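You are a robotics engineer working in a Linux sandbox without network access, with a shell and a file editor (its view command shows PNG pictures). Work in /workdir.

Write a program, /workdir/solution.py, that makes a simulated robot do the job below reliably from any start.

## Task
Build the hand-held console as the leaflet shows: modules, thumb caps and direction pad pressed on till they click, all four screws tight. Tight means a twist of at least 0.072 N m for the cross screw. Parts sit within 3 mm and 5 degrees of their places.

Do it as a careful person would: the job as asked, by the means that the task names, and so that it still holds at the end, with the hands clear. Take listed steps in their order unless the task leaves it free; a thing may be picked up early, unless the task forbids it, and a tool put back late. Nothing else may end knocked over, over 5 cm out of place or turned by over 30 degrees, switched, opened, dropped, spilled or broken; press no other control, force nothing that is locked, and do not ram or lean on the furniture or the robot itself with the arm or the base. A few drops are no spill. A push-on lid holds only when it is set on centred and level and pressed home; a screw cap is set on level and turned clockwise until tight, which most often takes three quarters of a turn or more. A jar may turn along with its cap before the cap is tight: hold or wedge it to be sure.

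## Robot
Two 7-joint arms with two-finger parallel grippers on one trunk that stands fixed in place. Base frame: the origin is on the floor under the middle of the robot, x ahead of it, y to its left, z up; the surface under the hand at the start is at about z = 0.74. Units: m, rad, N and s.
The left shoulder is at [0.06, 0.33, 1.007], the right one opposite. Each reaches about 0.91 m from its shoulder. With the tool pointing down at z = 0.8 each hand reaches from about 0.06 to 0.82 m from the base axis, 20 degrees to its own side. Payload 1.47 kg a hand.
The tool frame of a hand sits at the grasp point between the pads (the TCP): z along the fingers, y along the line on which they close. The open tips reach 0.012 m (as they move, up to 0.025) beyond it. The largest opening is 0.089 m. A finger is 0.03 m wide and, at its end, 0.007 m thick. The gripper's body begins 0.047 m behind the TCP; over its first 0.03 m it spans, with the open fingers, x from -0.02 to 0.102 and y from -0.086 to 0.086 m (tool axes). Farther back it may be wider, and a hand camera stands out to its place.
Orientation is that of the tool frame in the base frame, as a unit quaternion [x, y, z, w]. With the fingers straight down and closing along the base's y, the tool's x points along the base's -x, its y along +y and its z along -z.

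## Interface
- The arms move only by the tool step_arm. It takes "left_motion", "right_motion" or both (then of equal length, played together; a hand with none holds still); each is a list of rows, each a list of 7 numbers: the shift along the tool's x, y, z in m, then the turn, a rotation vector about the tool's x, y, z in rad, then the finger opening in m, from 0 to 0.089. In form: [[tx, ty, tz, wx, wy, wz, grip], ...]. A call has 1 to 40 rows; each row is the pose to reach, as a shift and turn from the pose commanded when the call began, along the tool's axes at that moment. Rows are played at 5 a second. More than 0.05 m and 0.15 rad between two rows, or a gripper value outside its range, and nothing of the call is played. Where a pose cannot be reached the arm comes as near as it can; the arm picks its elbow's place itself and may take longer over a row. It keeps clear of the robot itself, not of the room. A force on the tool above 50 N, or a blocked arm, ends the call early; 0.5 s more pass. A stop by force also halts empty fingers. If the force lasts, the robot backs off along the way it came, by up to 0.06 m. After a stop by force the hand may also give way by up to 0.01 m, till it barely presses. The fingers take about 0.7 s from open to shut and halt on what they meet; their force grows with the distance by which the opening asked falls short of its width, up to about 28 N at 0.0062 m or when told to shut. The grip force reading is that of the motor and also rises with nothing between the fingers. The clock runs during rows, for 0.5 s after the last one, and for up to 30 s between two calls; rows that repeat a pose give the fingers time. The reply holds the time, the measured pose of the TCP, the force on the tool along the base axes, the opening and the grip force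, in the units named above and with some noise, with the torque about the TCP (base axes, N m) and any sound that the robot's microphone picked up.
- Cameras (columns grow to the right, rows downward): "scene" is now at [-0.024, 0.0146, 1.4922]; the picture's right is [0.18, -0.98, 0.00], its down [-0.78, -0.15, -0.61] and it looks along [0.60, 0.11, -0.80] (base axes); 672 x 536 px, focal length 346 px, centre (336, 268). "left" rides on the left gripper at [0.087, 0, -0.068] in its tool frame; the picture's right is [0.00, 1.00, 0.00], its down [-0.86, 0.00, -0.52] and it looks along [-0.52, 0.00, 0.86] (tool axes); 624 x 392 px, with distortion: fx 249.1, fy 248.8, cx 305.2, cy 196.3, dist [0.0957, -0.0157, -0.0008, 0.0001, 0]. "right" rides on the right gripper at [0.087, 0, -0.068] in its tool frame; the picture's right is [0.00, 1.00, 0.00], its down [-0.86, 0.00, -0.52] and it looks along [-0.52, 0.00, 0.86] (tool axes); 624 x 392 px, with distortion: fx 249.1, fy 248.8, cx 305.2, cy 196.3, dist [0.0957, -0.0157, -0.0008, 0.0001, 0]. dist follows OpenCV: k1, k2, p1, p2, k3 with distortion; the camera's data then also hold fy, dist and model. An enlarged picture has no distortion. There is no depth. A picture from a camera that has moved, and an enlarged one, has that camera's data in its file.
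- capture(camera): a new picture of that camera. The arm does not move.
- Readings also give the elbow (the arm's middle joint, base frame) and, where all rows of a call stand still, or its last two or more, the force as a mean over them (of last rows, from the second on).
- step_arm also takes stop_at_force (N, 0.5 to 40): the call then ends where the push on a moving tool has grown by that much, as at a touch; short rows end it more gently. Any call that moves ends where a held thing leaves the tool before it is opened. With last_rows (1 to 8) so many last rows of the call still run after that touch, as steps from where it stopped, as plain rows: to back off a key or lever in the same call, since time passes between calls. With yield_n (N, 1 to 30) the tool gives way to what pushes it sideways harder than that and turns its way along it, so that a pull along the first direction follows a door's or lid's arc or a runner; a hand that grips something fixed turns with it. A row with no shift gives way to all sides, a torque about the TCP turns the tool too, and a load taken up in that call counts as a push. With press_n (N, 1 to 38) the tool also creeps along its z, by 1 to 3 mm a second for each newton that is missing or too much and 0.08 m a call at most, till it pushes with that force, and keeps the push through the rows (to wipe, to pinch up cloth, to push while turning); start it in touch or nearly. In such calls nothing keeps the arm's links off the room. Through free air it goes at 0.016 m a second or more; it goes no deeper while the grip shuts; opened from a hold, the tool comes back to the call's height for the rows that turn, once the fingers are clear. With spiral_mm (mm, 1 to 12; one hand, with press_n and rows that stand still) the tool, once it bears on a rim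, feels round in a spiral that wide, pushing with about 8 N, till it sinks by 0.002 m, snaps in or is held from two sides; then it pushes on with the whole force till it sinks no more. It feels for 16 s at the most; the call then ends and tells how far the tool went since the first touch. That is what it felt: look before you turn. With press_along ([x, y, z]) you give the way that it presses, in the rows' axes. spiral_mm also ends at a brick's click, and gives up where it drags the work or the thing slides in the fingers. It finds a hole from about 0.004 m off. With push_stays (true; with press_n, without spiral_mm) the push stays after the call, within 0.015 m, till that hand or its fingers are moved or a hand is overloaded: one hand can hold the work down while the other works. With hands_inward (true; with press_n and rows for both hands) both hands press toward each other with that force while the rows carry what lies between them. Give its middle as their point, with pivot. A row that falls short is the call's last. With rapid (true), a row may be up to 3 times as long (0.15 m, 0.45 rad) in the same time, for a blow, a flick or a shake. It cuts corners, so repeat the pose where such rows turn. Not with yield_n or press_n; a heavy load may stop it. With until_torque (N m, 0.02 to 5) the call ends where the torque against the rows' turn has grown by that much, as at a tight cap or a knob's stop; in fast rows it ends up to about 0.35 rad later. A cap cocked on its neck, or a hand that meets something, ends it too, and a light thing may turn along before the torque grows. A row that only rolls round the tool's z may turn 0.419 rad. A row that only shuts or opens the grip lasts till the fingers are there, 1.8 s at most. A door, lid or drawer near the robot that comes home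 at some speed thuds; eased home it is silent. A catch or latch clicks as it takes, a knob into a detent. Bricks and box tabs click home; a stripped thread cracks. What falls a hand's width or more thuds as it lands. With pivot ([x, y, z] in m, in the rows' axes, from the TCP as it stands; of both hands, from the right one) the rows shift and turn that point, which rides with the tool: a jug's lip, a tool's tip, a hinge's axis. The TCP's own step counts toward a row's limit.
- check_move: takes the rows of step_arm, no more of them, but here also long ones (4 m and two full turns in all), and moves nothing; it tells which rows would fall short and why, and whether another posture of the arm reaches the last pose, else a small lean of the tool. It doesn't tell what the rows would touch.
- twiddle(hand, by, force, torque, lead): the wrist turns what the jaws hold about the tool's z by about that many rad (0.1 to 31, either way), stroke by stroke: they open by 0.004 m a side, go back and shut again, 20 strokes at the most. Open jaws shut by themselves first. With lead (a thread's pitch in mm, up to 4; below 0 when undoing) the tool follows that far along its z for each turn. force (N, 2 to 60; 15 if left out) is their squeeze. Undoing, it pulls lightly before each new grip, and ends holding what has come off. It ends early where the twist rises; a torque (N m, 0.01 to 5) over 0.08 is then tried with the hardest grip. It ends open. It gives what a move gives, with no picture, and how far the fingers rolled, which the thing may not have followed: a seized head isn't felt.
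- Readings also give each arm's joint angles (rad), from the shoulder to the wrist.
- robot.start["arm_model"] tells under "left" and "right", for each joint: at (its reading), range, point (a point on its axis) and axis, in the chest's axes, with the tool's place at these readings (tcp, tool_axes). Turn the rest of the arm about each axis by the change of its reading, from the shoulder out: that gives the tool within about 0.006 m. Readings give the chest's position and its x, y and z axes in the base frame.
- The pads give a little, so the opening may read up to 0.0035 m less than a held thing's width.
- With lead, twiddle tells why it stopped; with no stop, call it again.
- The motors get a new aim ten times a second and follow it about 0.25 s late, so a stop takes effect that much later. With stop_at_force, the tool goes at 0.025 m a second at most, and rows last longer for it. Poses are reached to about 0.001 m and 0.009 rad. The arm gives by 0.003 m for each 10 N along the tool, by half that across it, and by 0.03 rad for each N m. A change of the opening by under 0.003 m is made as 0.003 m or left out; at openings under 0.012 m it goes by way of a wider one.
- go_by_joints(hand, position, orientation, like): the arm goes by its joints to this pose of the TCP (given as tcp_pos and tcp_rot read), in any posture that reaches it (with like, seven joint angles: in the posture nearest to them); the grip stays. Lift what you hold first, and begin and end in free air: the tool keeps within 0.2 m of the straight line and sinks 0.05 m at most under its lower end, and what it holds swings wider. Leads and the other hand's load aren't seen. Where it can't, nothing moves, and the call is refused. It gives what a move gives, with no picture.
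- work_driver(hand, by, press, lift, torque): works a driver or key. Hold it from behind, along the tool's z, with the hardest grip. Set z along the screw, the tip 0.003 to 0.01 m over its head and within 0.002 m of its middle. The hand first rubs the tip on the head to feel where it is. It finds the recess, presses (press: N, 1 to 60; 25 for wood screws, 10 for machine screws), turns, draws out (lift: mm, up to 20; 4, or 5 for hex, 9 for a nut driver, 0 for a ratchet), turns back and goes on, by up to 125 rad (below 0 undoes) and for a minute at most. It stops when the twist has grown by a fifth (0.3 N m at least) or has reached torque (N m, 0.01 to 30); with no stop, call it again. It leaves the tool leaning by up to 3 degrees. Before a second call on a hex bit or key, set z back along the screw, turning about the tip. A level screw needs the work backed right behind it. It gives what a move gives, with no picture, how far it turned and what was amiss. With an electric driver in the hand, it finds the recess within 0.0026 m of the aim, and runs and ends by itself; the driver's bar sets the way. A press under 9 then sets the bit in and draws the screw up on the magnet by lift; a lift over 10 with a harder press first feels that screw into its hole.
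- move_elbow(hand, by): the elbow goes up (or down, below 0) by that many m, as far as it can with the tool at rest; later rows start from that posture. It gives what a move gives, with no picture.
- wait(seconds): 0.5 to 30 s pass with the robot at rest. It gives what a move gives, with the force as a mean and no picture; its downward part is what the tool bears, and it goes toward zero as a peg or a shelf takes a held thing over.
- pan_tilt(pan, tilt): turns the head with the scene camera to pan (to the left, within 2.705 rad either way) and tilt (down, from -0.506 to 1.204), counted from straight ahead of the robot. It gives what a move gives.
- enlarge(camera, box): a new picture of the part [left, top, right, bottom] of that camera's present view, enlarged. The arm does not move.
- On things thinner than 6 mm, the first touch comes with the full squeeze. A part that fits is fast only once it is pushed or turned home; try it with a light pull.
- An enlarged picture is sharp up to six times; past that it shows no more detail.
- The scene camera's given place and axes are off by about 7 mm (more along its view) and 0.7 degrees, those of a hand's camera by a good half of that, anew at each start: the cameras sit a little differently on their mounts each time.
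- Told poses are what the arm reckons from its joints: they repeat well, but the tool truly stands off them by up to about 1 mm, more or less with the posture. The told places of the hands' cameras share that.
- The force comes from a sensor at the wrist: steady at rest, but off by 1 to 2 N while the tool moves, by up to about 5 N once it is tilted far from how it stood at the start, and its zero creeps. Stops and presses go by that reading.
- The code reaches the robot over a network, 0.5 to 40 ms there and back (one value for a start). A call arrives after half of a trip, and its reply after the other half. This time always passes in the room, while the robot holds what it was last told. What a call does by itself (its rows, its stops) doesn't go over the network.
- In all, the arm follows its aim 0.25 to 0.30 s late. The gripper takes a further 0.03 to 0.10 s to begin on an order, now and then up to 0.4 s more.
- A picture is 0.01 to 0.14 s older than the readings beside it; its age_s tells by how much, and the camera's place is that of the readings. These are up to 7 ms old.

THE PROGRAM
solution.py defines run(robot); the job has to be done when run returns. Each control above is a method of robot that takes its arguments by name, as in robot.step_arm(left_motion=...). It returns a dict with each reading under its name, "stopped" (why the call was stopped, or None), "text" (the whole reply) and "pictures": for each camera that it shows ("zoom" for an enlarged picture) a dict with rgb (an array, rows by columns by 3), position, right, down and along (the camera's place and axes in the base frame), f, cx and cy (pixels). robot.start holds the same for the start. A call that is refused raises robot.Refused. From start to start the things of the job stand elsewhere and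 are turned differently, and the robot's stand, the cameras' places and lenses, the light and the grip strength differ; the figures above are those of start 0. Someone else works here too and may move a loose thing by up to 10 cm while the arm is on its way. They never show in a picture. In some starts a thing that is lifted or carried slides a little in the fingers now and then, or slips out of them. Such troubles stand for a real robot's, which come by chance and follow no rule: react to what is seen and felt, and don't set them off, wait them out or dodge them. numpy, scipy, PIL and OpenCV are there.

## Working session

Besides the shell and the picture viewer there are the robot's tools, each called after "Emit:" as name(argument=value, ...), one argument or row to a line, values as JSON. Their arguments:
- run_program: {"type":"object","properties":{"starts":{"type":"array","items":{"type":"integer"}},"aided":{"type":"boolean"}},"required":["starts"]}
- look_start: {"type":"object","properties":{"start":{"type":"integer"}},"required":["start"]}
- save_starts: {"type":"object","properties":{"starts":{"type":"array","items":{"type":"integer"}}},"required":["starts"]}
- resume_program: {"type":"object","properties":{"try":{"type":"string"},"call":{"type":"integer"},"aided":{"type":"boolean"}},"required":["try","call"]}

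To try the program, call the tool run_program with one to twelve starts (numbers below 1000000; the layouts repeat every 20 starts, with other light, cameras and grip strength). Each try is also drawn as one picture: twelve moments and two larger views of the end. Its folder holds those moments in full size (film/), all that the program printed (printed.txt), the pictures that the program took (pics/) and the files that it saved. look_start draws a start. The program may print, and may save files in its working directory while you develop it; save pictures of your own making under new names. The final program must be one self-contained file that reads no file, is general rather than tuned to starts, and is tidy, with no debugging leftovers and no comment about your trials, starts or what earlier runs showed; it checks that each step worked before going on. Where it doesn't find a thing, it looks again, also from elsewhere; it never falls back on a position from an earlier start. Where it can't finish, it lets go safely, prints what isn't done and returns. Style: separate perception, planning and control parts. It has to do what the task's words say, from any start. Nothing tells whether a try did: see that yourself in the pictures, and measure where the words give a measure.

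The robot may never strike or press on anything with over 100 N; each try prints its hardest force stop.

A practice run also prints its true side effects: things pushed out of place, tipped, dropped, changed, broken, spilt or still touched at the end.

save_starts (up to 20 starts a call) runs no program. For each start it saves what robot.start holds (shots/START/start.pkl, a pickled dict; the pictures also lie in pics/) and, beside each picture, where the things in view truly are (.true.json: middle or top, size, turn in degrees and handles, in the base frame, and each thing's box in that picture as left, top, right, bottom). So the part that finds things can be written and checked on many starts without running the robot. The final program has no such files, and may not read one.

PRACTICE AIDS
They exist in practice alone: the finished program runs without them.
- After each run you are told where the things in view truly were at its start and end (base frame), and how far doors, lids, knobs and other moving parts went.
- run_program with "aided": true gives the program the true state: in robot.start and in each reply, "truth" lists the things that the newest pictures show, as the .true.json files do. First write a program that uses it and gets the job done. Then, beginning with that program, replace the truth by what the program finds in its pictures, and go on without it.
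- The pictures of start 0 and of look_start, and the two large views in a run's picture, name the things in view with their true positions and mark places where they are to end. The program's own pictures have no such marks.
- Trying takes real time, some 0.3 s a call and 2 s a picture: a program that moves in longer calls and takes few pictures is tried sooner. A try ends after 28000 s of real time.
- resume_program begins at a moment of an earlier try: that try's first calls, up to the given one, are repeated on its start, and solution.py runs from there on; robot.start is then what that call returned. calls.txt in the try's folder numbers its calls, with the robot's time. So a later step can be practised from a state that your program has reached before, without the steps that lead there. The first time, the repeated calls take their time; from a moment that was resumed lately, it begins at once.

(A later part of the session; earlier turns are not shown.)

```bash
cd /workdir; cat src/e_planning.py | sed -n 1,320p
```

```text
# ======================================================================== planning: arms and grips

DOWN = np.diag([1.0, -1.0, -1.0, 1.0])
CAMERA_LEAN = np.arctan2(0.5175, 0.8557)
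CAMERA = shift(0.087, 0, -0.068) @ turn_y(-CAMERA_LEAN) @ turn_z(np.pi / 2)
WIDE_OPEN, RELEASE = 0.089, 6.5 * MM
SHOULDER_RADIUS, POST_RADII = 0.165, (0.19, 0.225, 0.225)
BENCH = 0.74
ABOVE_ALL = BENCH + 0.066
OVER_PARTS, OVER_BARE = 0.031, 0.012
BODY = np.array([(x, y, z) for x in (-0.025, 0.105) for y in (-0.086, 0, 0.086) for z in (-0.047, -0.08)]
                + [(0.125, y, z) for y in (-0.05, 0, 0.05) for z in (-0.06, -0.12)]
                + [(0.056 * np.cos(a), 0.056 * np.sin(a), z) for a in np.arange(12) * np.pi / 6
                   for z in (-0.077, -0.12, -0.18, -0.24, -0.3)])


def finger_points(width):
    """Points on the outside of both fingers, in the tool frame."""
    half, tip = width / 2, finger_reach(width)
    ends = [(x, y, 0.0 if abs(x) < 0.014 else -0.002) for x in np.linspace(-0.015, 0.015, 11) for y in (0, 0.0035, 0.007)]
    backs = [(x, 0.0145, z) for x in np.linspace(-0.0095, 0.0095, 5) for z in (-0.009, -0.02)]
    return np.array([(x, side * (half + y), tip + z) for x, y, z in ends + backs for side in (-1, 1)])


def corners_of(shape):
    return np.array(list(itertools.product((-0.5, 0.5), (-0.5, 0.5), (0, 1)))) * shape.size


def equivalents(shape, pose, steps=12):
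    """The poses in which the part looks the same."""
    period = shape.period or 2 * np.pi / steps
    return [pose @ turn_z(k * period) for k in range(int(round(2 * np.pi / period)))]


class Kinematics:
    """One arm's joints, from the model that the robot gives."""

    def __init__(self, model, chest):
        self.axes = unit(model["axis"]) @ chest[:3, :3].T
        self.points = apply(chest, model["point"])
        self.at = np.array(model["at"])
        self.low, self.high = np.array(model["range"]).T
        self.tool = chest @ frame(Rotation.from_matrix(np.array(model["tool_axes"]).T).as_matrix(), model["tcp"])
        self.shoulder = self.points[0]
        self.posts = np.array([self.shoulder, self.shoulder * [1, -1, 1], self.shoulder * [-1, 0, 1]])[:, :2]
        self.barred = []

    def forward(self, joints):
        """The tool's pose, and a point on each joint's axis with that axis."""
        rot, pos = np.eye(3), np.zeros(3)
        points, axes = np.empty((7, 3)), np.empty((7, 3))
        for k, (point, axis, angle) in enumerate(zip(self.points, self.axes, joints - self.at)):
            points[k], axes[k] = rot @ point + pos, rot @ axis
            rot = rot @ rotation(axis, angle)
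            pos = points[k] - rot @ point
        return frame(rot, pos) @ self.tool, points, axes

    def seed(self, pose):
        wrist = pose[:3, 3] - 0.247 * pose[:3, 2] - self.shoulder
        joints = np.array([np.sign(self.axes[0, 2]) * np.arctan2(wrist[1], wrist[0]), 0.3, 0, 1.5, 0, 1.3, 0])
        tool, _, axes = self.forward(joints)
        rest = tool[:3, :3].T @ pose[:3, :3]
        joints[6] = np.arctan2(rest[1, 0] - rest[0, 1], rest[0, 0] + rest[1, 1]) * np.sign(axes[6] @ tool[:3, 2])
        return joints

    def solve(self, pose, seed=None):
        """Joint angles for the pose, with the elbow up; None where there are none."""
        if np.linalg.norm(pose[:3, 3] - 0.2 * pose[:3, 2] - self.shoulder) > 0.79:
            return None
        joints = self.seed(pose) if seed is None else np.array(seed, float)
        for _ in range(50):
            tool, points, axes = self.forward(joints)
            miss = np.r_[pose[:3, 3] - tool[:3, 3], 0.3 * Rotation.from_matrix(pose[:3, :3] @ tool[:3, :3].T).as_rotvec(),
                         -0.004 * joints[2]]
            jacobian = np.vstack([np.cross(axes, tool[:3, 3] - points).T, 0.3 * axes.T, 0.004 * np.eye(7)[2]])
            change = np.linalg.solve(jacobian.T @ jacobian + 1e-5 * np.eye(7), jacobian.T @ miss)
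            joints = wrap(joints + change * min(1.0, 0.4 / max(np.abs(change).max(), 1e-9)))
            joints[3] = np.clip(joints[3] % (2 * np.pi), 0.45, 3.3) if joints[3] < -2 else max(joints[3], 0.45)
            if np.abs(change).max() < 1e-3:
                break
        within = np.all((joints > self.low + 0.03) & (joints < self.high - 0.03))
        return joints if within and np.linalg.norm(miss[:6]) < 1 * MM else None

    def strain(self, pose):
        """How awkward the pose is for the arm; infinite where it should not be tried."""
        joints = self.solve(pose)
        if joints is None:
            return np.inf
        room = np.minimum(joints - self.low, self.high - joints)
        points = self.forward(joints)[1]
        wrist = np.r_[points[[4, 6]], apply(pose, [(0, 0, -0.07)])]
        off_posts = (np.linalg.norm(wrist[:, None, :2] - self.posts, axis=2) - POST_RADII).min()
        if joints[3] < 0.6 or room.min() < 0.1 or points[3:6, 2].min() < BENCH + 0.13 or off_posts < 0:
            return np.inf
        refusals = sum(apart(pose, other) < 0.12 and pose[:3, 2] @ other[:3, 2] > 0.85 for other in self.barred)
        return float(3 * np.clip(0.5 - room, 0, None).sum() + 3 * max(0.0, 1.0 - joints[3])
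                     + 2 * max(0.0, 0.35 - abs(joints[5])) + 0.1 * abs(joints[6]) + 0.1 * abs(joints[4])
                     + 30 * max(0.0, 0.05 - off_posts) + 3 * refusals)

    def route(self, start, goal, depth=3):
        """Postures between which joint motion keeps the tool near the straight line."""
        middle = self.forward((start + goal) / 2)[0]
        straight = (self.forward(start)[0][:3, 3] + self.forward(goal)[0][:3, 3]) / 2
        away = middle[:3, 3] - straight
        if depth and (np.linalg.norm(away) > 0.06 or away[2] < -0.008):
            via = self.solve(frame(middle[:3, :3], straight), (start + goal) / 2)
            if via is not None:
                return self.route(start, via, depth - 1) + self.route(via, goal, depth - 1)
        return [goal]


class Room:
    """What the hands have to keep off: the bench with the things on it, and the leaflet at its back."""

    def __init__(self):
        self.foot, self.half_width = flat(0.78, 0.1, BENCH, 0), 2.0
        self.survey = None

    def gaps(self, points):
        """How far the points are in front of the leaflet's face, or beside it."""
        local = apply(inverse(self.foot @ turn_y(LEAFLET_LEAN)), points)
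        return np.maximum(-local[..., 0], np.abs(local[..., 1]) - self.half_width)

    def gap(self, points):
        return float(self.gaps(points).min())

    def crowding(self, tool, width):
        """By how much the gripper at this pose comes nearer to the leaflet than it should; infinite on the bench."""
        body = apply(tool, BODY)
        low = body[body[:, 2] < BENCH + OVER_PARTS]
        if len(low) and (low[:, 2].min() < BENCH + OVER_BARE or self.survey.spare[self.survey.plan.cells(low)].min() < 0.028):
            return np.inf
        return max(0.0, 0.008 - self.gap(body), 0.003 - self.gap(apply(tool, finger_points(width))))

    def admits(self, tool, width):
        return self.crowding(tool, width) == 0


class Grip:
    """A way to take a part: where the finger tips are in the part's frame, and how far apart.

    At a yaw of zero the fingers close along the part's y. A lean turns the tool about that line, a roll across it.
    `edge` is how far from the middle of the fingers' ends the part is taken, `axle` the height of a lying round part.
    In a `bearing` grip the fingers' ends are set on the part. `rest` is the part's pose over a place on the bench
    at which it is laid down, `leeway` how far short of the grip the fingers may be stopped, and `shortfall` by how
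    much their opening may read less than the width.
    """

    def __init__(self, x, y, tips, yaw, width, play=12, edge=0, lean=0.0, roll=0.0, axle=None, risk=0.0, bearing=False,
                 shortfall=3.6):
        self.tips, self.width, self.bearing, self.shortfall = tips * MM, width * MM, bearing, shortfall * MM
        self.rest, self.leeway = np.eye(4), max(1.2 * MM, 3.2 * MM - self.tips)
        self.opening = min(WIDE_OPEN, self.width + play * MM)
        self.cost = risk + 2 * float(np.hypot(lean, roll))
        tool = (flat(x * MM, y * MM, 0, yaw) @ DOWN @ turn_y(lean) @ turn_x(roll)
                @ shift(-edge * MM, 0, -finger_reach(self.width)))
        lack = self.tips - apply(tool, np.r_[finger_points(self.width), finger_points(self.opening)])[:, 2].min()
        aside = 0.0 if axle is None else (axle * MM - lack) * np.tan(roll)
        self.tool = shift(z=lack) @ turn_z(yaw) @ shift(y=aside) @ turn_z(-yaw) @ tool

    def footprint(self):
        """Points of the part's frame that the fingers sweep or lean over, with a margin."""
        ys = np.linspace(self.width / 2, self.opening / 2 + 0.0095, 12)
        return apply(self.tool, [(x, side * y, finger_reach(self.width) - back) for x in np.linspace(-0.017, 0.017, 24)
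                                 for y in ys for side in (-1, 1) for back in (0, 0, 0.012)])


class OddGrip(Grip):
    """A grip on a part that has fallen. It is laid down as near to its proper attitude as the hand can lean
    while the gripper's body keeps the given headroom over the bench."""

    ATTITUDES = np.array([DOWN @ turn_y(lean) @ turn_x(roll)
                          for lean in np.arange(-25, 37) * 0.03 for roll in np.arange(-4, 5) * 0.08])

    def __init__(self, shape, tool, width, opening, bite, cost, headroom):
        self.tool, self.width, self.opening, self.bearing = tool, width, opening, False
        self.leeway, self.shortfall = max(1.2 * MM, bite - 2 * MM), min(7 * MM, 0.65 * width)
        hold, ups = inverse(tool), self.ATTITUDES[:, 2, :3].T
        part, fingers, body = ((points @ ups).min(axis=0) for points in (apply(hold, shape.hull), finger_points(opening), BODY))
        floors = np.minimum(part, fingers - 0.5 * MM)
        misses = np.abs(np.arccos(np.clip((hold @ shape.own)[:3, 2] @ ups, -1, 1)) - tilt_of(shape.own))
        costs = 3 * misses + 10 * np.clip(misses - 1.3, 0, 0.6) + 80 * (part - floors) + 0.4 * np.arccos(-ups[2])
        costs[body - floors < headroom + 0.5 * MM] = np.inf
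        best = np.argmin(costs)
        laid = self.ATTITUDES[best] @ hold
        self.rest = turn_z(-yaw_of(laid)) @ shift(*-apply(laid, shape.middle)[:2], -floors[best]) @ laid
        self.cost = cost + costs[best]


def approaches(shape, pose, walls):
    """Tool frames at the part's middle whose fingers close on opposite faces of it, nearly so, or along given walls."""
    body = pose @ shape.own
    body, turns = (body, (0, np.pi / 2)) if shape.body.period else (spun(body, UP), np.arange(6) * np.pi / 6)
    lines = [body[:3, 2]] + [(body @ turn_z(turn))[:3, 1] for turn in turns]
    lines = [line for line in lines if abs(line[2]) < 0.65]
    lines += [unit([*unit(line[:2]), np.sign(line[2]) * max(0.15, abs(line[2]) - 0.3)]) for line in lines if abs(line[2]) > 0.25]
    lines += [wall for wall in walls if all(abs(wall @ line) < 0.995 for line in lines)]
    for line, lean in itertools.product(lines + [-line for line in lines], (-0.52, -0.42, -0.2, 0, 0.3, 0.6, 0.88, 1.0, 1.07)):
        down = unit(line * line[2] - UP)
        yield frame(np.c_[np.cross(line, down), line, down], apply(pose, shape.middle)) @ turn_y(lean)


def pinches(points):
    """Where the fingers' ends may go to pinch a part whose points are given along the tool's axes, from its middle.

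    Each comes as a cost, the middle between the ends, the width, and how far inside the pads the part is met.
    """
    nearest, side = points[:, 2].min(), np.abs(points[:, 0]).max()
    edges = np.unique(np.round(np.linspace(-1, 1, 9) * min(0.02, 0.0105 + 0.3 * side), 3))
    for edge, depth in itertools.product(edges, np.arange(nearest + 3 * MM, min(8 * MM, nearest + 0.034), 1.25 * MM)):
        inside = np.minimum(0.015 - np.abs(points[:, 0] - edge), depth - points[:, 2])
        sure, near = points[inside > 2 * MM], points[inside > -1.5 * MM, 1]
        if len(sure) < 6 or np.ptp(near) > np.ptp(sure[:, 1]) + 1 * MM:
            continue
        faces = sure[:, 1].min(), sure[:, 1].max()
        met = [(inside > 2 * MM) & (np.abs(points[:, 1] - face) < 0.3 * MM) for face in faces]
        first, second = (points[contact].mean(axis=0) * [1, 0, 1] for contact in met)
        width, bite = faces[1] - faces[0], min(inside[contact].max() for contact in met)
        skew = np.linalg.norm(first - second) / max(width, 1 * MM)
        if 4 * MM < width < WIDE_OPEN - 0.008 and skew < 0.9:
            cost = max(4 * skew, 14 * skew - 4) + 50 * np.linalg.norm(first + second) + 300 * max(0.0, 5 * MM - bite) + 5 * abs(edge)
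            yield cost, (edge, np.mean(faces), depth), width, bite


def either_way(x, y, tips, yaw, width, play=12, leans=(0,), edge=9, risk=0.0):
    """A grip with the camera on one side or the other. A leaning one takes the part near the lower finger corner."""
    return [Grip(x, y, tips, yaw + turn, width, play, -edge * np.sign(lean), lean, risk=risk)
            for turn in (0, np.pi) for lean in leans]


def looking_at(point, distance, yaw, slant=0.0):
    """The tool's pose at which the camera has the point a little above the middle of its picture.

    Without a slant the camera is right over the point; with one it stands off to the tool's x.
    """
    rot = turn_z(yaw) @ DOWN @ turn_y(CAMERA_LEAN - 0.17 - slant)
    sight = (rot @ CAMERA)[:3, :3] @ [0, -np.sin(0.17), np.cos(0.17)]
    return frame(rot[:3, :3], np.asarray(point) - distance * sight - rot[:3, :3] @ CAMERA[:3, 3])


def spread_out(poses, count):
    """Some of the poses, as differently turned as can be."""
    turns = Rotation.from_matrix([pose[:3, :3] for pose in poses])
    axes = np.array([pose[:3, 2] for pose in poses])
    nearest, chosen = np.full(len(poses), np.inf), [0]
    while len(chosen) < min(count, len(poses)):
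        last = chosen[-1]
        other = (turns * turns[last].inv()).magnitude() + np.linalg.norm(axes - axes[last], axis=1)
        nearest = np.minimum(nearest, other)
        chosen.append(int(np.argmax(nearest)))
    return [poses[k] for k in chosen]


def free_places(survey, room, size, margin, yaws):
    """Level poses at which a thing of this size stands on bare bench, with the room left round each."""
    places = np.stack(np.meshgrid(np.arange(0.28, 0.68, 0.008), np.arange(-0.3, 0.45, 0.008)), axis=-1).reshape(-1, 2)
    radius = min(size[1] / 2, 0.014)
    xs, ys = (np.linspace(radius - s / 2, s / 2 - radius, int(s / 0.012) + 1) for s in size[:2])
    spots = np.array([(x, y, 0) for x in xs for y in ys])
    for yaw in yaws:
        spare = room[survey.plan.cells(places[:, None] + apply(turn_z(yaw), spots)[:, :2])].min(axis=1) - radius
        yield yaw, places[spare > margin], spare[spare > margin]


def relay_places(survey, shape, pose, shoulders):
    """Free places for a part that both hands reach, the best first."""
    room = survey.room(without=[(shape, pose)])
    found = []
    for yaw, places, spare in free_places(survey, room, shape.size, 0.012, np.radians(np.arange(0, 180, 30))):
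        reach = np.linalg.norm(places[:, None] - np.array(shoulders)[:, :2], axis=2)
        cost = (10 * np.clip(np.maximum(reach - 0.58, 0.36 - reach), 0, None).sum(axis=1)
                + 30 * np.clip(0.045 - spare, 0, None) + 0.5 * np.linalg.norm(places - pose[:2, 3], axis=1)
                + 20 * np.clip(survey.front_edge() + 0.06 + shape.radius / 2 - places[:, 0], 0, None))
        if len(places):
            found += [(cost.min(), flat(*places[np.argmin(cost)], survey.height, yaw + turn)) for turn in (0, np.pi)]
    return sorted(found, key=lambda entry: entry[0])


def work_spot(survey, seen_at, shoulders):
    """Where the back shell is best built on: within reach of the nearer hand for sure, and of both if possible."""
    room = survey.room(without=[(BACK, seen_at)])
    near, far = sorted(shoulders, key=lambda shoulder: np.linalg.norm(shoulder - seen_at[:3, 3]))
    best = np.inf, seen_at
    here = [(yaw_of(seen_at), seen_at[None, :2, 3], np.array([0.03]))]
    options = free_places(survey, room, BACK.size, 0.012, yaw_of(seen_at) + np.radians(np.arange(-90, 90, 10)))
    for moved, (yaw, places, spare) in enumerate(itertools.chain(here, options)):
        if not len(places):
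            continue
        corners, ends = (places[:, None] + apply(turn_z(yaw), points)[:, :2]
                         for points in (corners_of(BACK)[::2], [(-0.086, 0, 0), (0.086, 0, 0)]))
        first, second = np.linalg.norm(corners - near[:2], axis=2), np.linalg.norm(ends - far[:2], axis=2)
        cost = (40 * np.clip(np.maximum(first - 0.68, 0.29 - first), 0, None).max(axis=1)
                + np.clip(15 * np.maximum(second - 0.65, 0.33 - second).max(axis=1), 0, 0.9) + 0.5 * second.max(axis=1)
                + 20 * np.clip(survey.front_edge() + 0.05 - corners[..., 0].min(axis=1), 0, None)
                + 30 * np.clip(0.032 - spare, 0, None) + 0.05 * abs(wrap(yaw - yaw_of(seen_at))) + 0.1 * bool(moved))
        if cost.min() < best[0]:
            best = cost.min(), flat(*places[np.argmin(cost)], seen_at[2, 3], yaw)
    return best[1]

# ======================================================================== planning: the steps of the leaflet

QUARTER = np.pi / 2
LEANS = (0, 0.3, -0.3, 0.6, -0.6)


class Step:
    """One part and its seat in the console.

    `guide` is the fitted part that the seat belongs to, `entry` the height over the seat at which the part
    first meets it, and `slack` the height up to which a part that has come to rest counts as gone in. A part that
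    clicks home has a `crown`, the point on its top where it may be pressed, and the `forces` that it takes while
    it is held. A `snug` one has to be felt into its sockets.
    """

    def __init__(self, shape, seat, guide, grips, entry, slack=2.0, crown=None, forces=(), snug=False):
        self.shape, self.seat, self.guide, self.grips = shape, shift(*np.array(seat) * MM), guide, grips
        self.entry, self.slack, self.forces, self.snug = entry * MM, slack * MM, forces, snug
        self.crown = None if crown is None else np.array(crown) * MM
```

```bash
cd /workdir; cat src/e_planning.py | sed -n 321,620p
```

```text
    def seats(self):
        """The poses in the console that the part may be brought to."""
        return [seat @ inverse(self.shape.own) for seat in equivalents(self.shape.body, self.seat, 24)]


def two_ways(tips, along_y, along_x, **slants):
    return either_way(0, 0, tips, 0, along_y, **slants) + either_way(0, 0, tips, QUARTER, along_x, **slants)


def screw_grips(leans, turns=(0,), skews=(0,)):
    """Grips on a lying screw's head, near a finger corner. Fingers that come askew turn the screw as they close."""
    grips = []
    for turn, skew, lean in itertools.product(turns, skews, leans):
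        tips, edge = (-0.2, 3 / np.tan(2 * lean) - 14.5 * np.sign(lean)) if lean else (0.9, -11.5)
        grips += [Grip(0, 0, tips, turn + skew, 9, 10 - 16 * abs(roll) + 4 * abs(skew), edge, lean, roll, 4.7, 2 * abs(skew),
                       shortfall=6.6 if lean else 3.6) for roll in ((0,) if skew else (0, 0.12, -0.12))]
    return grips


END_TO_END = [Grip(-3, 0, 0.9, side * QUARTER + skew, 13, 9, edge, risk=2.5 + 2 * abs(skew), shortfall=6.6)
              for side in (-1, 1) for skew in np.arange(-3, 4) * 0.12 for edge in (-12.7, 12.7)]
ROLLS = (0, 0.15, -0.15, 0.27, -0.27, 0.38, -0.38)
BY_THE_NECK = [Grip(15, 0, 2 - 3 * abs(roll), 0, 28.5, 10.5 - 10 * abs(roll), roll=roll, axle=12.3) for roll in ROLLS]
BY_THE_SHAFT = [Grip(x, 0, 1.7 - 3 * abs(roll), yaw, 6, 8, lean=lean, roll=roll, axle=11.3 + x / 15.5, risk=1 - x / 30)
                for x in (-22, -45) for yaw in (0, np.pi) for roll in ROLLS for lean in (0, 0.3, -0.3) if not (lean and roll)]
BY_THE_FINS = [Grip(0, 0, 7.6, yaw, 20, bearing=True) for yaw in (0, np.pi)]
BY_THE_CAPACITORS = [Grip(-0.7, 3, 8.1, yaw, 6.9, bearing=True) for yaw in (0, np.pi)]
BOARD_STEP = Step(BOARD, (0, 4, 13), BACK, either_way(86, -16, 15, QUARTER, 28.6), 7)
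INNER_STEPS = [
    *(Step(SPEAKER, (x, -31, 3), BACK, [Grip(0, 0, 3.8, 0, 28)], 4) for x in (-57.5, 57.5)),
    Step(BATTERY, (0, 7, 3), BACK, two_ways(3.8, 36, 60), 4),
    BOARD_STEP,
    Step(AMPLIFIER, (33.15, 4, 15.8), BOARD, BY_THE_CAPACITORS, 6, 3.5, (0, 0, 14.4), (18, 26, 34), True),
    Step(PROCESSOR, (-23.75, 4, 15.8), BOARD, BY_THE_FINS, 6, 3.5, (0, 0, 14.6), (18, 26, 34), True),
    Step(SCREEN, (0, 4, 31.5), BOARD, either_way(0, 0, 1, 0, 58), 5),
    Step(FRONT, (0, 0, 14), BACK, either_way(0, -39, 21.5, 0, 32, 16), 26, 4.5),
]
SCREW_STEPS = [Step(LYING_SCREW, (x, y, 48.2), FRONT, screw_grips([0]), 3.3, 1.3) for x, y in SCREW_HOLES]
OUTER_STEPS = [
    Step(PAD, (-86, -12, 35.3), FRONT, [Grip(0, 0, 9, 0, 27)], 7, 3.5, (0, 0, 14), (10, 19)),
    *(Step(CAP, (x, 23, 36), FRONT, [Grip(0, 0, 10.5, 0, 19)], 9, 4, (0, 0, 15), (6, 11)) for x in (-86, 86)),
]
LOOSE_GRIPS = {
    BACK: either_way(0, -53.5, 4.5, 0, 3, 20) + either_way(0, 53.5, 4.5, 0, 3, 14),
    SPEAKER: [Grip(0, 0, 1.5, 0, 28, edge=-9 * np.sign(lean), lean=lean) for lean in LEANS],
    BATTERY: two_ways(1.5, 36, 60, leans=LEANS),
    BOARD: [grip for yaw in (QUARTER, QUARTER - 0.7, QUARTER + 0.7)
            for grip in either_way(86, -16, 15, yaw, 28.6, leans=LEANS, edge=4)]
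    + [grip for x, y in SCREEN_POSTS for yaw in (0, QUARTER)
       for grip in either_way(x, y, 10.5, yaw, 9, leans=LEANS, risk=1.0)],
    AMPLIFIER: two_ways(1.5, 34, 24, leans=LEANS),
    PROCESSOR: two_ways(1.5, 40, 40, leans=LEANS),
    SCREEN: either_way(0, 0, 1, 0, 58, leans=LEANS, edge=13),
    FRONT: either_way(0, -39, 12, 0, 32, 16, leans=LEANS) + either_way(0, 43, 12, 0, 24, 16, leans=LEANS),
    PAD: [Grip(0, 0, 6, 0, 27, edge=-9 * np.sign(lean), lean=lean) for lean in LEANS],
    CAP: [Grip(0, 0, 6, 0, 19, edge=-9 * np.sign(lean), lean=lean) for lean in LEANS],
    LYING_SCREW: screw_grips(LEANS + (0.8, -0.8), (0, np.pi), (0, 0.45, -0.45, 0.85, -0.85)) + END_TO_END,
    LYING_DRIVER: BY_THE_NECK + BY_THE_SHAFT,
}
PLATE = 42 * MM
BUTTON_TOPS = [np.array((x, y, 32)) * MM for x, y in BUTTONS]
FROM_BEHIND = shift(z=74.5 * MM) @ turn_x(np.pi)
HANDLE_WIDTH = 32 * MM


def tip_of(load):
    """The held screwdriver's tip in the tool frame."""
    return apply(load.hold @ LYING_DRIVER.own, (0, 0, DRIVER_TIP))


class Console:
    """Where the console stands and what has been fitted so far."""

    def __init__(self):
        self.pose = None
        self.fitted = []

    def blockers(self, but=None):
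        return [(shape.solids, self.pose @ seat) for shape, seat in self.fitted if shape is not but]

    def seat_of(self, part):
        return next(seat for shape, seat in self.fitted if shape is part)

    def pose_of(self, part):
        return self.pose @ self.seat_of(part)

    def gap(self, points):
        """How far the points are from the console and from all that stands out of it."""
        outline = np.array([box(0, 0, 0.24, 0.11, 0, 0.051)])
        return np.inf if self.pose is None else float(clearances(points, outline, self.pose).min())

    def beneath(self, pose, margin=0.0):
        """Whether the console stands under this place, or within the margin of it."""
        return self.gap([(*pose[:2, 3], BENCH + 0.025)]) < margin

    def clearances(self, points):
        """How far each point is from the fitted parts."""
        if self.gap(points) > 0.01:
            return np.full(len(points), 0.01)
        return np.min([np.full(len(points), 0.01)] + [clearances(points, *blocker) for blocker in self.blockers()], axis=0)

    def hides(self, part, pose, eye):
        """The share of a loose part that the console hides from the eye."""
        if not self.beneath(pose, 0.07):
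            return 0.0
        points = apply(pose, part.walls[::len(part.walls) // 40 | 1]) + 2 * MM * UP
        return float(np.any([hidden(points, eye, *blocker) for blocker in self.blockers()], axis=0).mean())

    def admits(self, part, pose, play):
        """Whether a loose part can lie at this pose: not sunk into the bench or the console, and not a fitted look-alike."""
        points, middle = apply(pose, part.walls[::len(part.walls) // 90 | 1]), apply(pose, part.middle)
        taken = [apply(self.pose @ seat, spot) for shape, seat in self.fitted
                 for spot in [shape.middle] * (shape is part.body) + BUTTON_TOPS * (shape is BOARD and part is SCREW)]
        return (all(np.linalg.norm(spot - middle) > 0.008 for spot in taken) and points[:, 2].min() > BENCH - 3 * MM - play
                and np.mean(self.clearances(points) < -play) < 0.15)

    def leaves_be(self, part, pose):
        """Whether a part at this pose lies as it was laid out: level, and on the bench or on its trestles."""
        return near_level(part, pose) and pose[2, 3] < BENCH + part.rests.max() + 5 * MM and not self.beneath(pose)

    def remove(self, step):
        self.fitted = [(shape, seat) for shape, seat in self.fitted if not np.allclose(seat, step.seat)]

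    def top_shell(self):
        return FRONT if any(shape is FRONT for shape, _ in self.fitted) else BACK

    def correct(self, part, seen_at):
        self.pose = seen_at @ inverse(self.seat_of(part))


class Way:
    """A way to move a part: by which hand and grip, from which of its like poses, to where and at what cost."""

    def __init__(self, cost=np.inf, hand=None, grip=None, start=None, goal=None):
        self.cost, self.hand, self.grip, self.start, self.goal = cost, hand, grip, start, goal


def cheapest(ways):
    return min(ways, key=lambda way: way.cost, default=Way())


class Planner:
    """Chooses hands, grips and places to look from."""

    def __init__(self, hands, room, console):
        self.hands, self.room, self.console = hands, room, console
        self.failed_grasps = []

    def viewpoint(self, point, distance, hands):
        """A hand and a pose from which its camera looks down on the point."""
        ways = []
        for hand in hands:
            outward = np.arctan2(*(point - hand.arm.shoulder)[1::-1])
            far = 3 * np.linalg.norm(point - hand.arm.shoulder) + 0.2 * hand.parked + 2 * (hand.load is None)
            for turn, slant in itertools.product((0, -0.7, 0.7, -1.5, 1.5, 3), (0, -0.3, 0.3, -0.6)):
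                pose = hand.raised(looking_at(point, distance, outward + turn, slant))
                if self.room.admits(pose, WIDE_OPEN):
                    ways.append(Way(hand.arm.strain(pose) + far + 2 * abs(slant) + 0.05 * abs(turn), hand, goal=pose))
                    if ways[-1].cost < far + 0.25:
                        break
        return cheapest(ways)

    def calibration_poses(self, hand, pose):
        """Poses from which the hand's camera sees a shell from many sides."""
        poses = [hand.raised(looking_at(apply(pose, (x, 0, 0)), distance, yaw, slant))
                 for x, distance, slant in ((0, 0.2, 0), (0.04, 0.21, 0.37), (-0.04, 0.21, 0.37), (0, 0.24, -0.35))
                 for yaw in np.radians([0, 45, -45, 90, -90, 135, -135, 180])]
        poses = [p for p in poses if self.room.admits(p, WIDE_OPEN) and hand.arm.strain(p) < 1.5]
        return sorted(spread_out(poses, 7), key=lambda p: hand.arm.solve(p)[6]) if poses else []

    def first_within_reach(self, hand, poses):
        """The first of the poses that the hand can take over the things on the bench, or else the last."""
        poses = [hand.raised(pose) for pose in poses]
        return next((p for p in poses if self.room.admits(p, hand.opening) and hand.arm.strain(p) < 3), poses[-1])

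    def tool_cost(self, hand, tool, grip):
        crowding = max(self.room.crowding(tool, grip.opening), 0.006 - self.console.gap(apply(tool, BODY)))
        cost = np.inf if crowding > 0.008 else hand.arm.strain(tool)
        return cost if np.isinf(cost) else 600 * crowding + max(cost, hand.arm.strain(shift(z=0.07) @ tool))

    def cramp(self, tool, opening):
        """The cost of fingers that come too near to the parts of the console."""
        return 1000 * max(0.0, 2 * MM - self.console.clearances(apply(tool, finger_points(opening)) + 1.5 * MM * UP).min())

    def odd_grips(self, shape, pose):
        """For each approach to a fallen part, the best grips for which the fingers find room."""
        def free(grip):
            tool = pose @ grip.tool
            fingers = apply(tool, finger_points(grip.opening))
            floor = BENCH + (7.5 * MM if self.console.gap(fingers) < -2 * MM else 0.5 * MM)
            return (fingers[:, 2].min() > floor and self.room.admits(tool, grip.opening)
                    and self.console.clearances(np.r_[fingers, fingers - 0.02 * tool[:3, 2]]).min() > 1 * MM)
        grips = []
        for axes in approaches(shape, pose, self.console.pose[:3, :2].T if self.console.beneath(pose, 0.04) else []):
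            local = inverse(pose) @ axes
            ways = [(local @ shift(*place) @ shift(z=-finger_reach(width)), width, width + play, bite, cost + risk)
                    for cost, place, width, bite in pinches(apply(inverse(local), shape.walls))
                    for play, risk in ((0.012, 0), (0.006, 0.4))]
            least = np.inf
            for headroom in (OVER_PARTS, OVER_BARE):
                ranked = sorted((OddGrip(shape, *way, headroom) for way in ways), key=lambda grip: grip.cost)
                grip = next(filter(free, (grip for grip in ranked if grip.cost < least - 0.3)), None)
                if grip is None:
                    break
                grips.append(grip)
                least = grip.cost
        return sorted(grips, key=lambda grip: grip.cost)

    def pick_cost(self, hand, shape, pose, grip, clutter):
        tool = pose @ grip.tool
        lowest = apply(tool, finger_points(grip.opening))[:, 2].min() - BENCH
        cost = np.inf if lowest < -5 * MM else self.tool_cost(hand, tool, grip) + grip.cost
        if np.isfinite(cost):
            cost += self.cramp(tool, grip.opening) + 6 * self.console.hides(shape, pose, (shift(z=0.025) @ tool @ CAMERA)[:3, 3])
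        if clutter is not None and lowest < 0.02:
            cost += 200 * max(0.0, clutter.share(apply(pose, grip.footprint())) - 0.004)
        tried = [apart(tool, failed) < 0.015 and abs(tool[:3, 1] @ failed[:3, 1]) > 0.9 for failed in self.failed_grasps]
        return cost + 2 * sum(tried)

    def seat_cost(self, hand, seat, grip):
        return self.tool_cost(hand, seat @ grip.tool, grip) + self.cramp(seat @ grip.tool, grip.width + RELEASE)

    def bench_cost(self, hand, place, grip):
        return self.tool_cost(hand, place @ grip.rest @ grip.tool, grip)

    def choose(self, found, goals, grips, cost_there, hands=None):
        """The cheapest way from where the part lies to one of the goals, which come with a cost each."""
        ways = []
        for hand, grip in itertools.product(hands or self.hands, grips):
            starts = [found.pose] if isinstance(grip, OddGrip) else equivalents(found.shape, found.pose)
            here = cheapest(Way(self.pick_cost(hand, found.shape, pose, grip, found.clutter), start=pose) for pose in starts)
            if here.cost < cheapest(ways).cost:
                there = cheapest(Way(cost + cost_there(hand, goal, grip), goal=goal) for cost, goal in goals)
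                ways.append(Way(here.cost + there.cost + 0.1 * hand.parked, hand, grip, here.start, there.goal))
        return cheapest(ways)

    def to_seat(self, step, found):
        seats = [(0, self.console.pose @ seat) for seat in step.seats()]
        return self.choose(found, seats, step.grips, self.seat_cost) if near_level(found.shape, found.pose) else Way()

    def loose_grips(self, found):
        """The grips by which the part can be moved to another place on the bench."""
        shape, pose = found.shape, found.pose
        if shape.radius > 0.04 or (self.console.leaves_be(shape, pose) and not self.console.beneath(pose, shape.radius + 0.02)):
            return LOOSE_GRIPS[shape]
        return LOOSE_GRIPS[shape] * near_level(shape, pose) + self.odd_grips(shape, pose)

    def bench_goals(self, shape, pose, survey):
        """Free places for the part that both hands reach, each with a cost."""
        places = relay_places(survey, shape, pose, [hand.arm.shoulder for hand in self.hands])
        if shape.period == 0 and places:
            return [(places[0][0], place) for place in equivalents(shape, places[0][1])]
        return places

    def to_relay(self, step, found, survey):
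        """The way to a free place on the bench from which the part is easily fitted."""
        goals = [(cost + self.to_seat(step, Found(found.shape, place)).cost, place)
                 for cost, place in self.bench_goals(found.shape, found.pose, survey)]
        return self.choose(found, [goal for goal in goals if np.isfinite(goal[0])], self.loose_grips(found), self.bench_cost)

    def aside(self, hand, survey):
        """Where the hand can lay down what it holds."""
        load = hand.load
        way = cheapest(Way(cost + self.bench_cost(hand, place, load.grip), goal=place)
                       for cost, place in self.bench_goals(load.shape, load.source, survey))
        return load.source if np.isinf(way.cost) else way.goal

    def upright(self, hand, point, tip):
        """The tool's pose, pointing down, that has the tip of what it holds at the point."""
        outward = np.arctan2(*(point - hand.arm.shoulder)[1::-1])
        poses = [flat(*point, outward + turn) @ DOWN @ shift(*-tip) for turn in (0, 0.8, -0.8)]
        return cheapest(Way(hand.arm.strain(pose), goal=pose) for pose in poses)

    def driving_hand(self):
        """The hand that best reaches all four screws with the screwdriver."""
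        tip = apply(inverse(FROM_BEHIND), (0, 0, DRIVER_TIP))
        points = [apply(self.console.pose @ step.seat, (0, 0, 0.03)) for step in SCREW_STEPS]
        return cheapest(Way(sum(min(50, self.upright(hand, point, tip).cost) for point in points)
                            - 2 * np.sign(hand.arm.shoulder[1]), hand) for hand in self.hands).hand

    def meeting(self, side_hand, rear_hand, beside):
        """Where the screwdriver is held for the hand that takes it by the neck and the one that takes it from behind."""
        ways = []
        toward = np.sign(rear_hand.arm.shoulder[1])
        for x, y, turn, rise, spin in itertools.product((0.4, 0.48), (-0.07, 0, 0.07), (0, 0.4, -0.4), (0.7, 1.0), (0, 0.5, -0.5)):
            pose = flat(x, y, BENCH + 0.19, toward * QUARTER + turn) @ turn_y(QUARTER - rise) @ turn_z(spin)
            cost = sum(hand.arm.strain(pose @ tool @ shift(z=-back))
                       for hand, tool in ((side_hand, beside), (rear_hand, FROM_BEHIND)) for back in (0, 0.1))
            ways.append(Way(cost + abs(spin) + abs(turn), goal=pose))
        return cheapest(ways).goal
```

```bash
cd /workdir; for s in 137 139; do echo == $s; grep -n -E "setback|head at|driven|twists" runs/078_start$s/log.txt | cut -c1-200; done; cat ev; cat ln
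```

```text
== 137
1121:setback: the screwdriver is not where the other hand holds it out
1148:setback: the screwdriver is not where the other hand holds it out
1175:setback: the screwdriver is not where the other hand holds it out
1240:head at 7.3
1265:twists [  0.    10.26  69.81  80.12  89.61 110.46 119.76 129.93]
1266:driven True 0.4 [ -0.73   0.85 180.24]
1303:head at 6.5
1315:driven False -10.9 [ -3.83   0.69 181.41]
1318:setback: the screw is not driven home
1358:head at 7.3
1366:driven False -33.4 [ -5.3    0.38 183.01]
1369:setback: the screw is not driven home
1409:head at 7.1
1429:twists [  0.    15.86  19.75  91.8  110.73 116.75 130.51]
1430:driven True 1.4 [ -6.38   0.16 182.06]
1468:head at 7.8
1493:twists [  0.    29.84  64.45  74.24  81.72 105.76 119.84 147.41]
1494:driven True 1.0 [ -8.5    0.09 179.59]
1531:head at 7.9
1557:twists [  0.   -18.02   6.55  79.22 100.53 123.58 129.43]
1558:driven True 0.8 [-11.46   0.4  178.94]
== 139
1020:head at 8.3
1044:twists [  0.    10.46  60.09 100.11 100.9  119.6  149.79]
1045:driven True 4.0 [ -0.38   0.41 180.41]
1063:driven anew 1.2 [ -1.46   0.05 183.09]
1099:head at 7.4
1111:driven False 5.3 [ -2.92   0.22 183.52]
1114:setback: the screw is not driven home
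1153:head at 3.6
1167:twists [  0.    27.57  86.84  98.49  99.34 128.89 129.8 ]
1168:driven True 0.6 [ -4.43   0.16 186.95]
1205:head at 6.3
1223:driven False 2.2 [ -5.76  -0.15 184.4 ]
1226:setback: the screw is not driven home
1270:head at 2.5
1279:twists [  0.    21.63   4.34  23.36 132.07 134.41]
1280:driven True 1.3 [ -6.71  -0.06 185.62]
1317:head at 6.9
1343:twists [  0.    -6.59   6.83  79.54  90.27 117.78  88.29 142.67 152.22]
1344:driven True 2.5 [ -6.38  -0.1  185.2 ]
1544:setback: the thumb cap is no longer where it was
#!/bin/bash
# ev RUN [n]: events of drop tests
grep -n "TASK\|setback\|DROP\|recognise_tumbled\|^> to_\|Error\|^> find_fallen\|^> find_on\|best_turn\|^> look_over\|CHECKP" $(ls -d runs/$1*)/log.txt | sed 's/  */ /g; s/recognise_tumbled/RT/; s/ moved.*//; s/\[\([0-9]*\),[^]]*\]/[\1..]/' | cut -c1-${3:-150} | tail -${2:-60}
#!/bin/bash
# ln RUN from to [width] : compact full log lines
sed -n "$2,$3p" $(ls -d runs/$1*)/log.txt | sed 's/  */ /g; s/ r[0-9.]* / /; s/{.stop_at_force.: \([0-9.]*\)}/sf\1/; s/ tilt 0.0//; s/\[ /[/g; s/ \]/]/g; s/stopped in row \([0-9]*\).*/STOP\1/; s/.pivot.: \[[^]]*\],* *//; s/.press_n.: /pn/; s/.until_torque.: /ut/; s/0\. 0\. 0\. 0\. 0\. 0\./0/' | cut -c1-${4:-170}
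```

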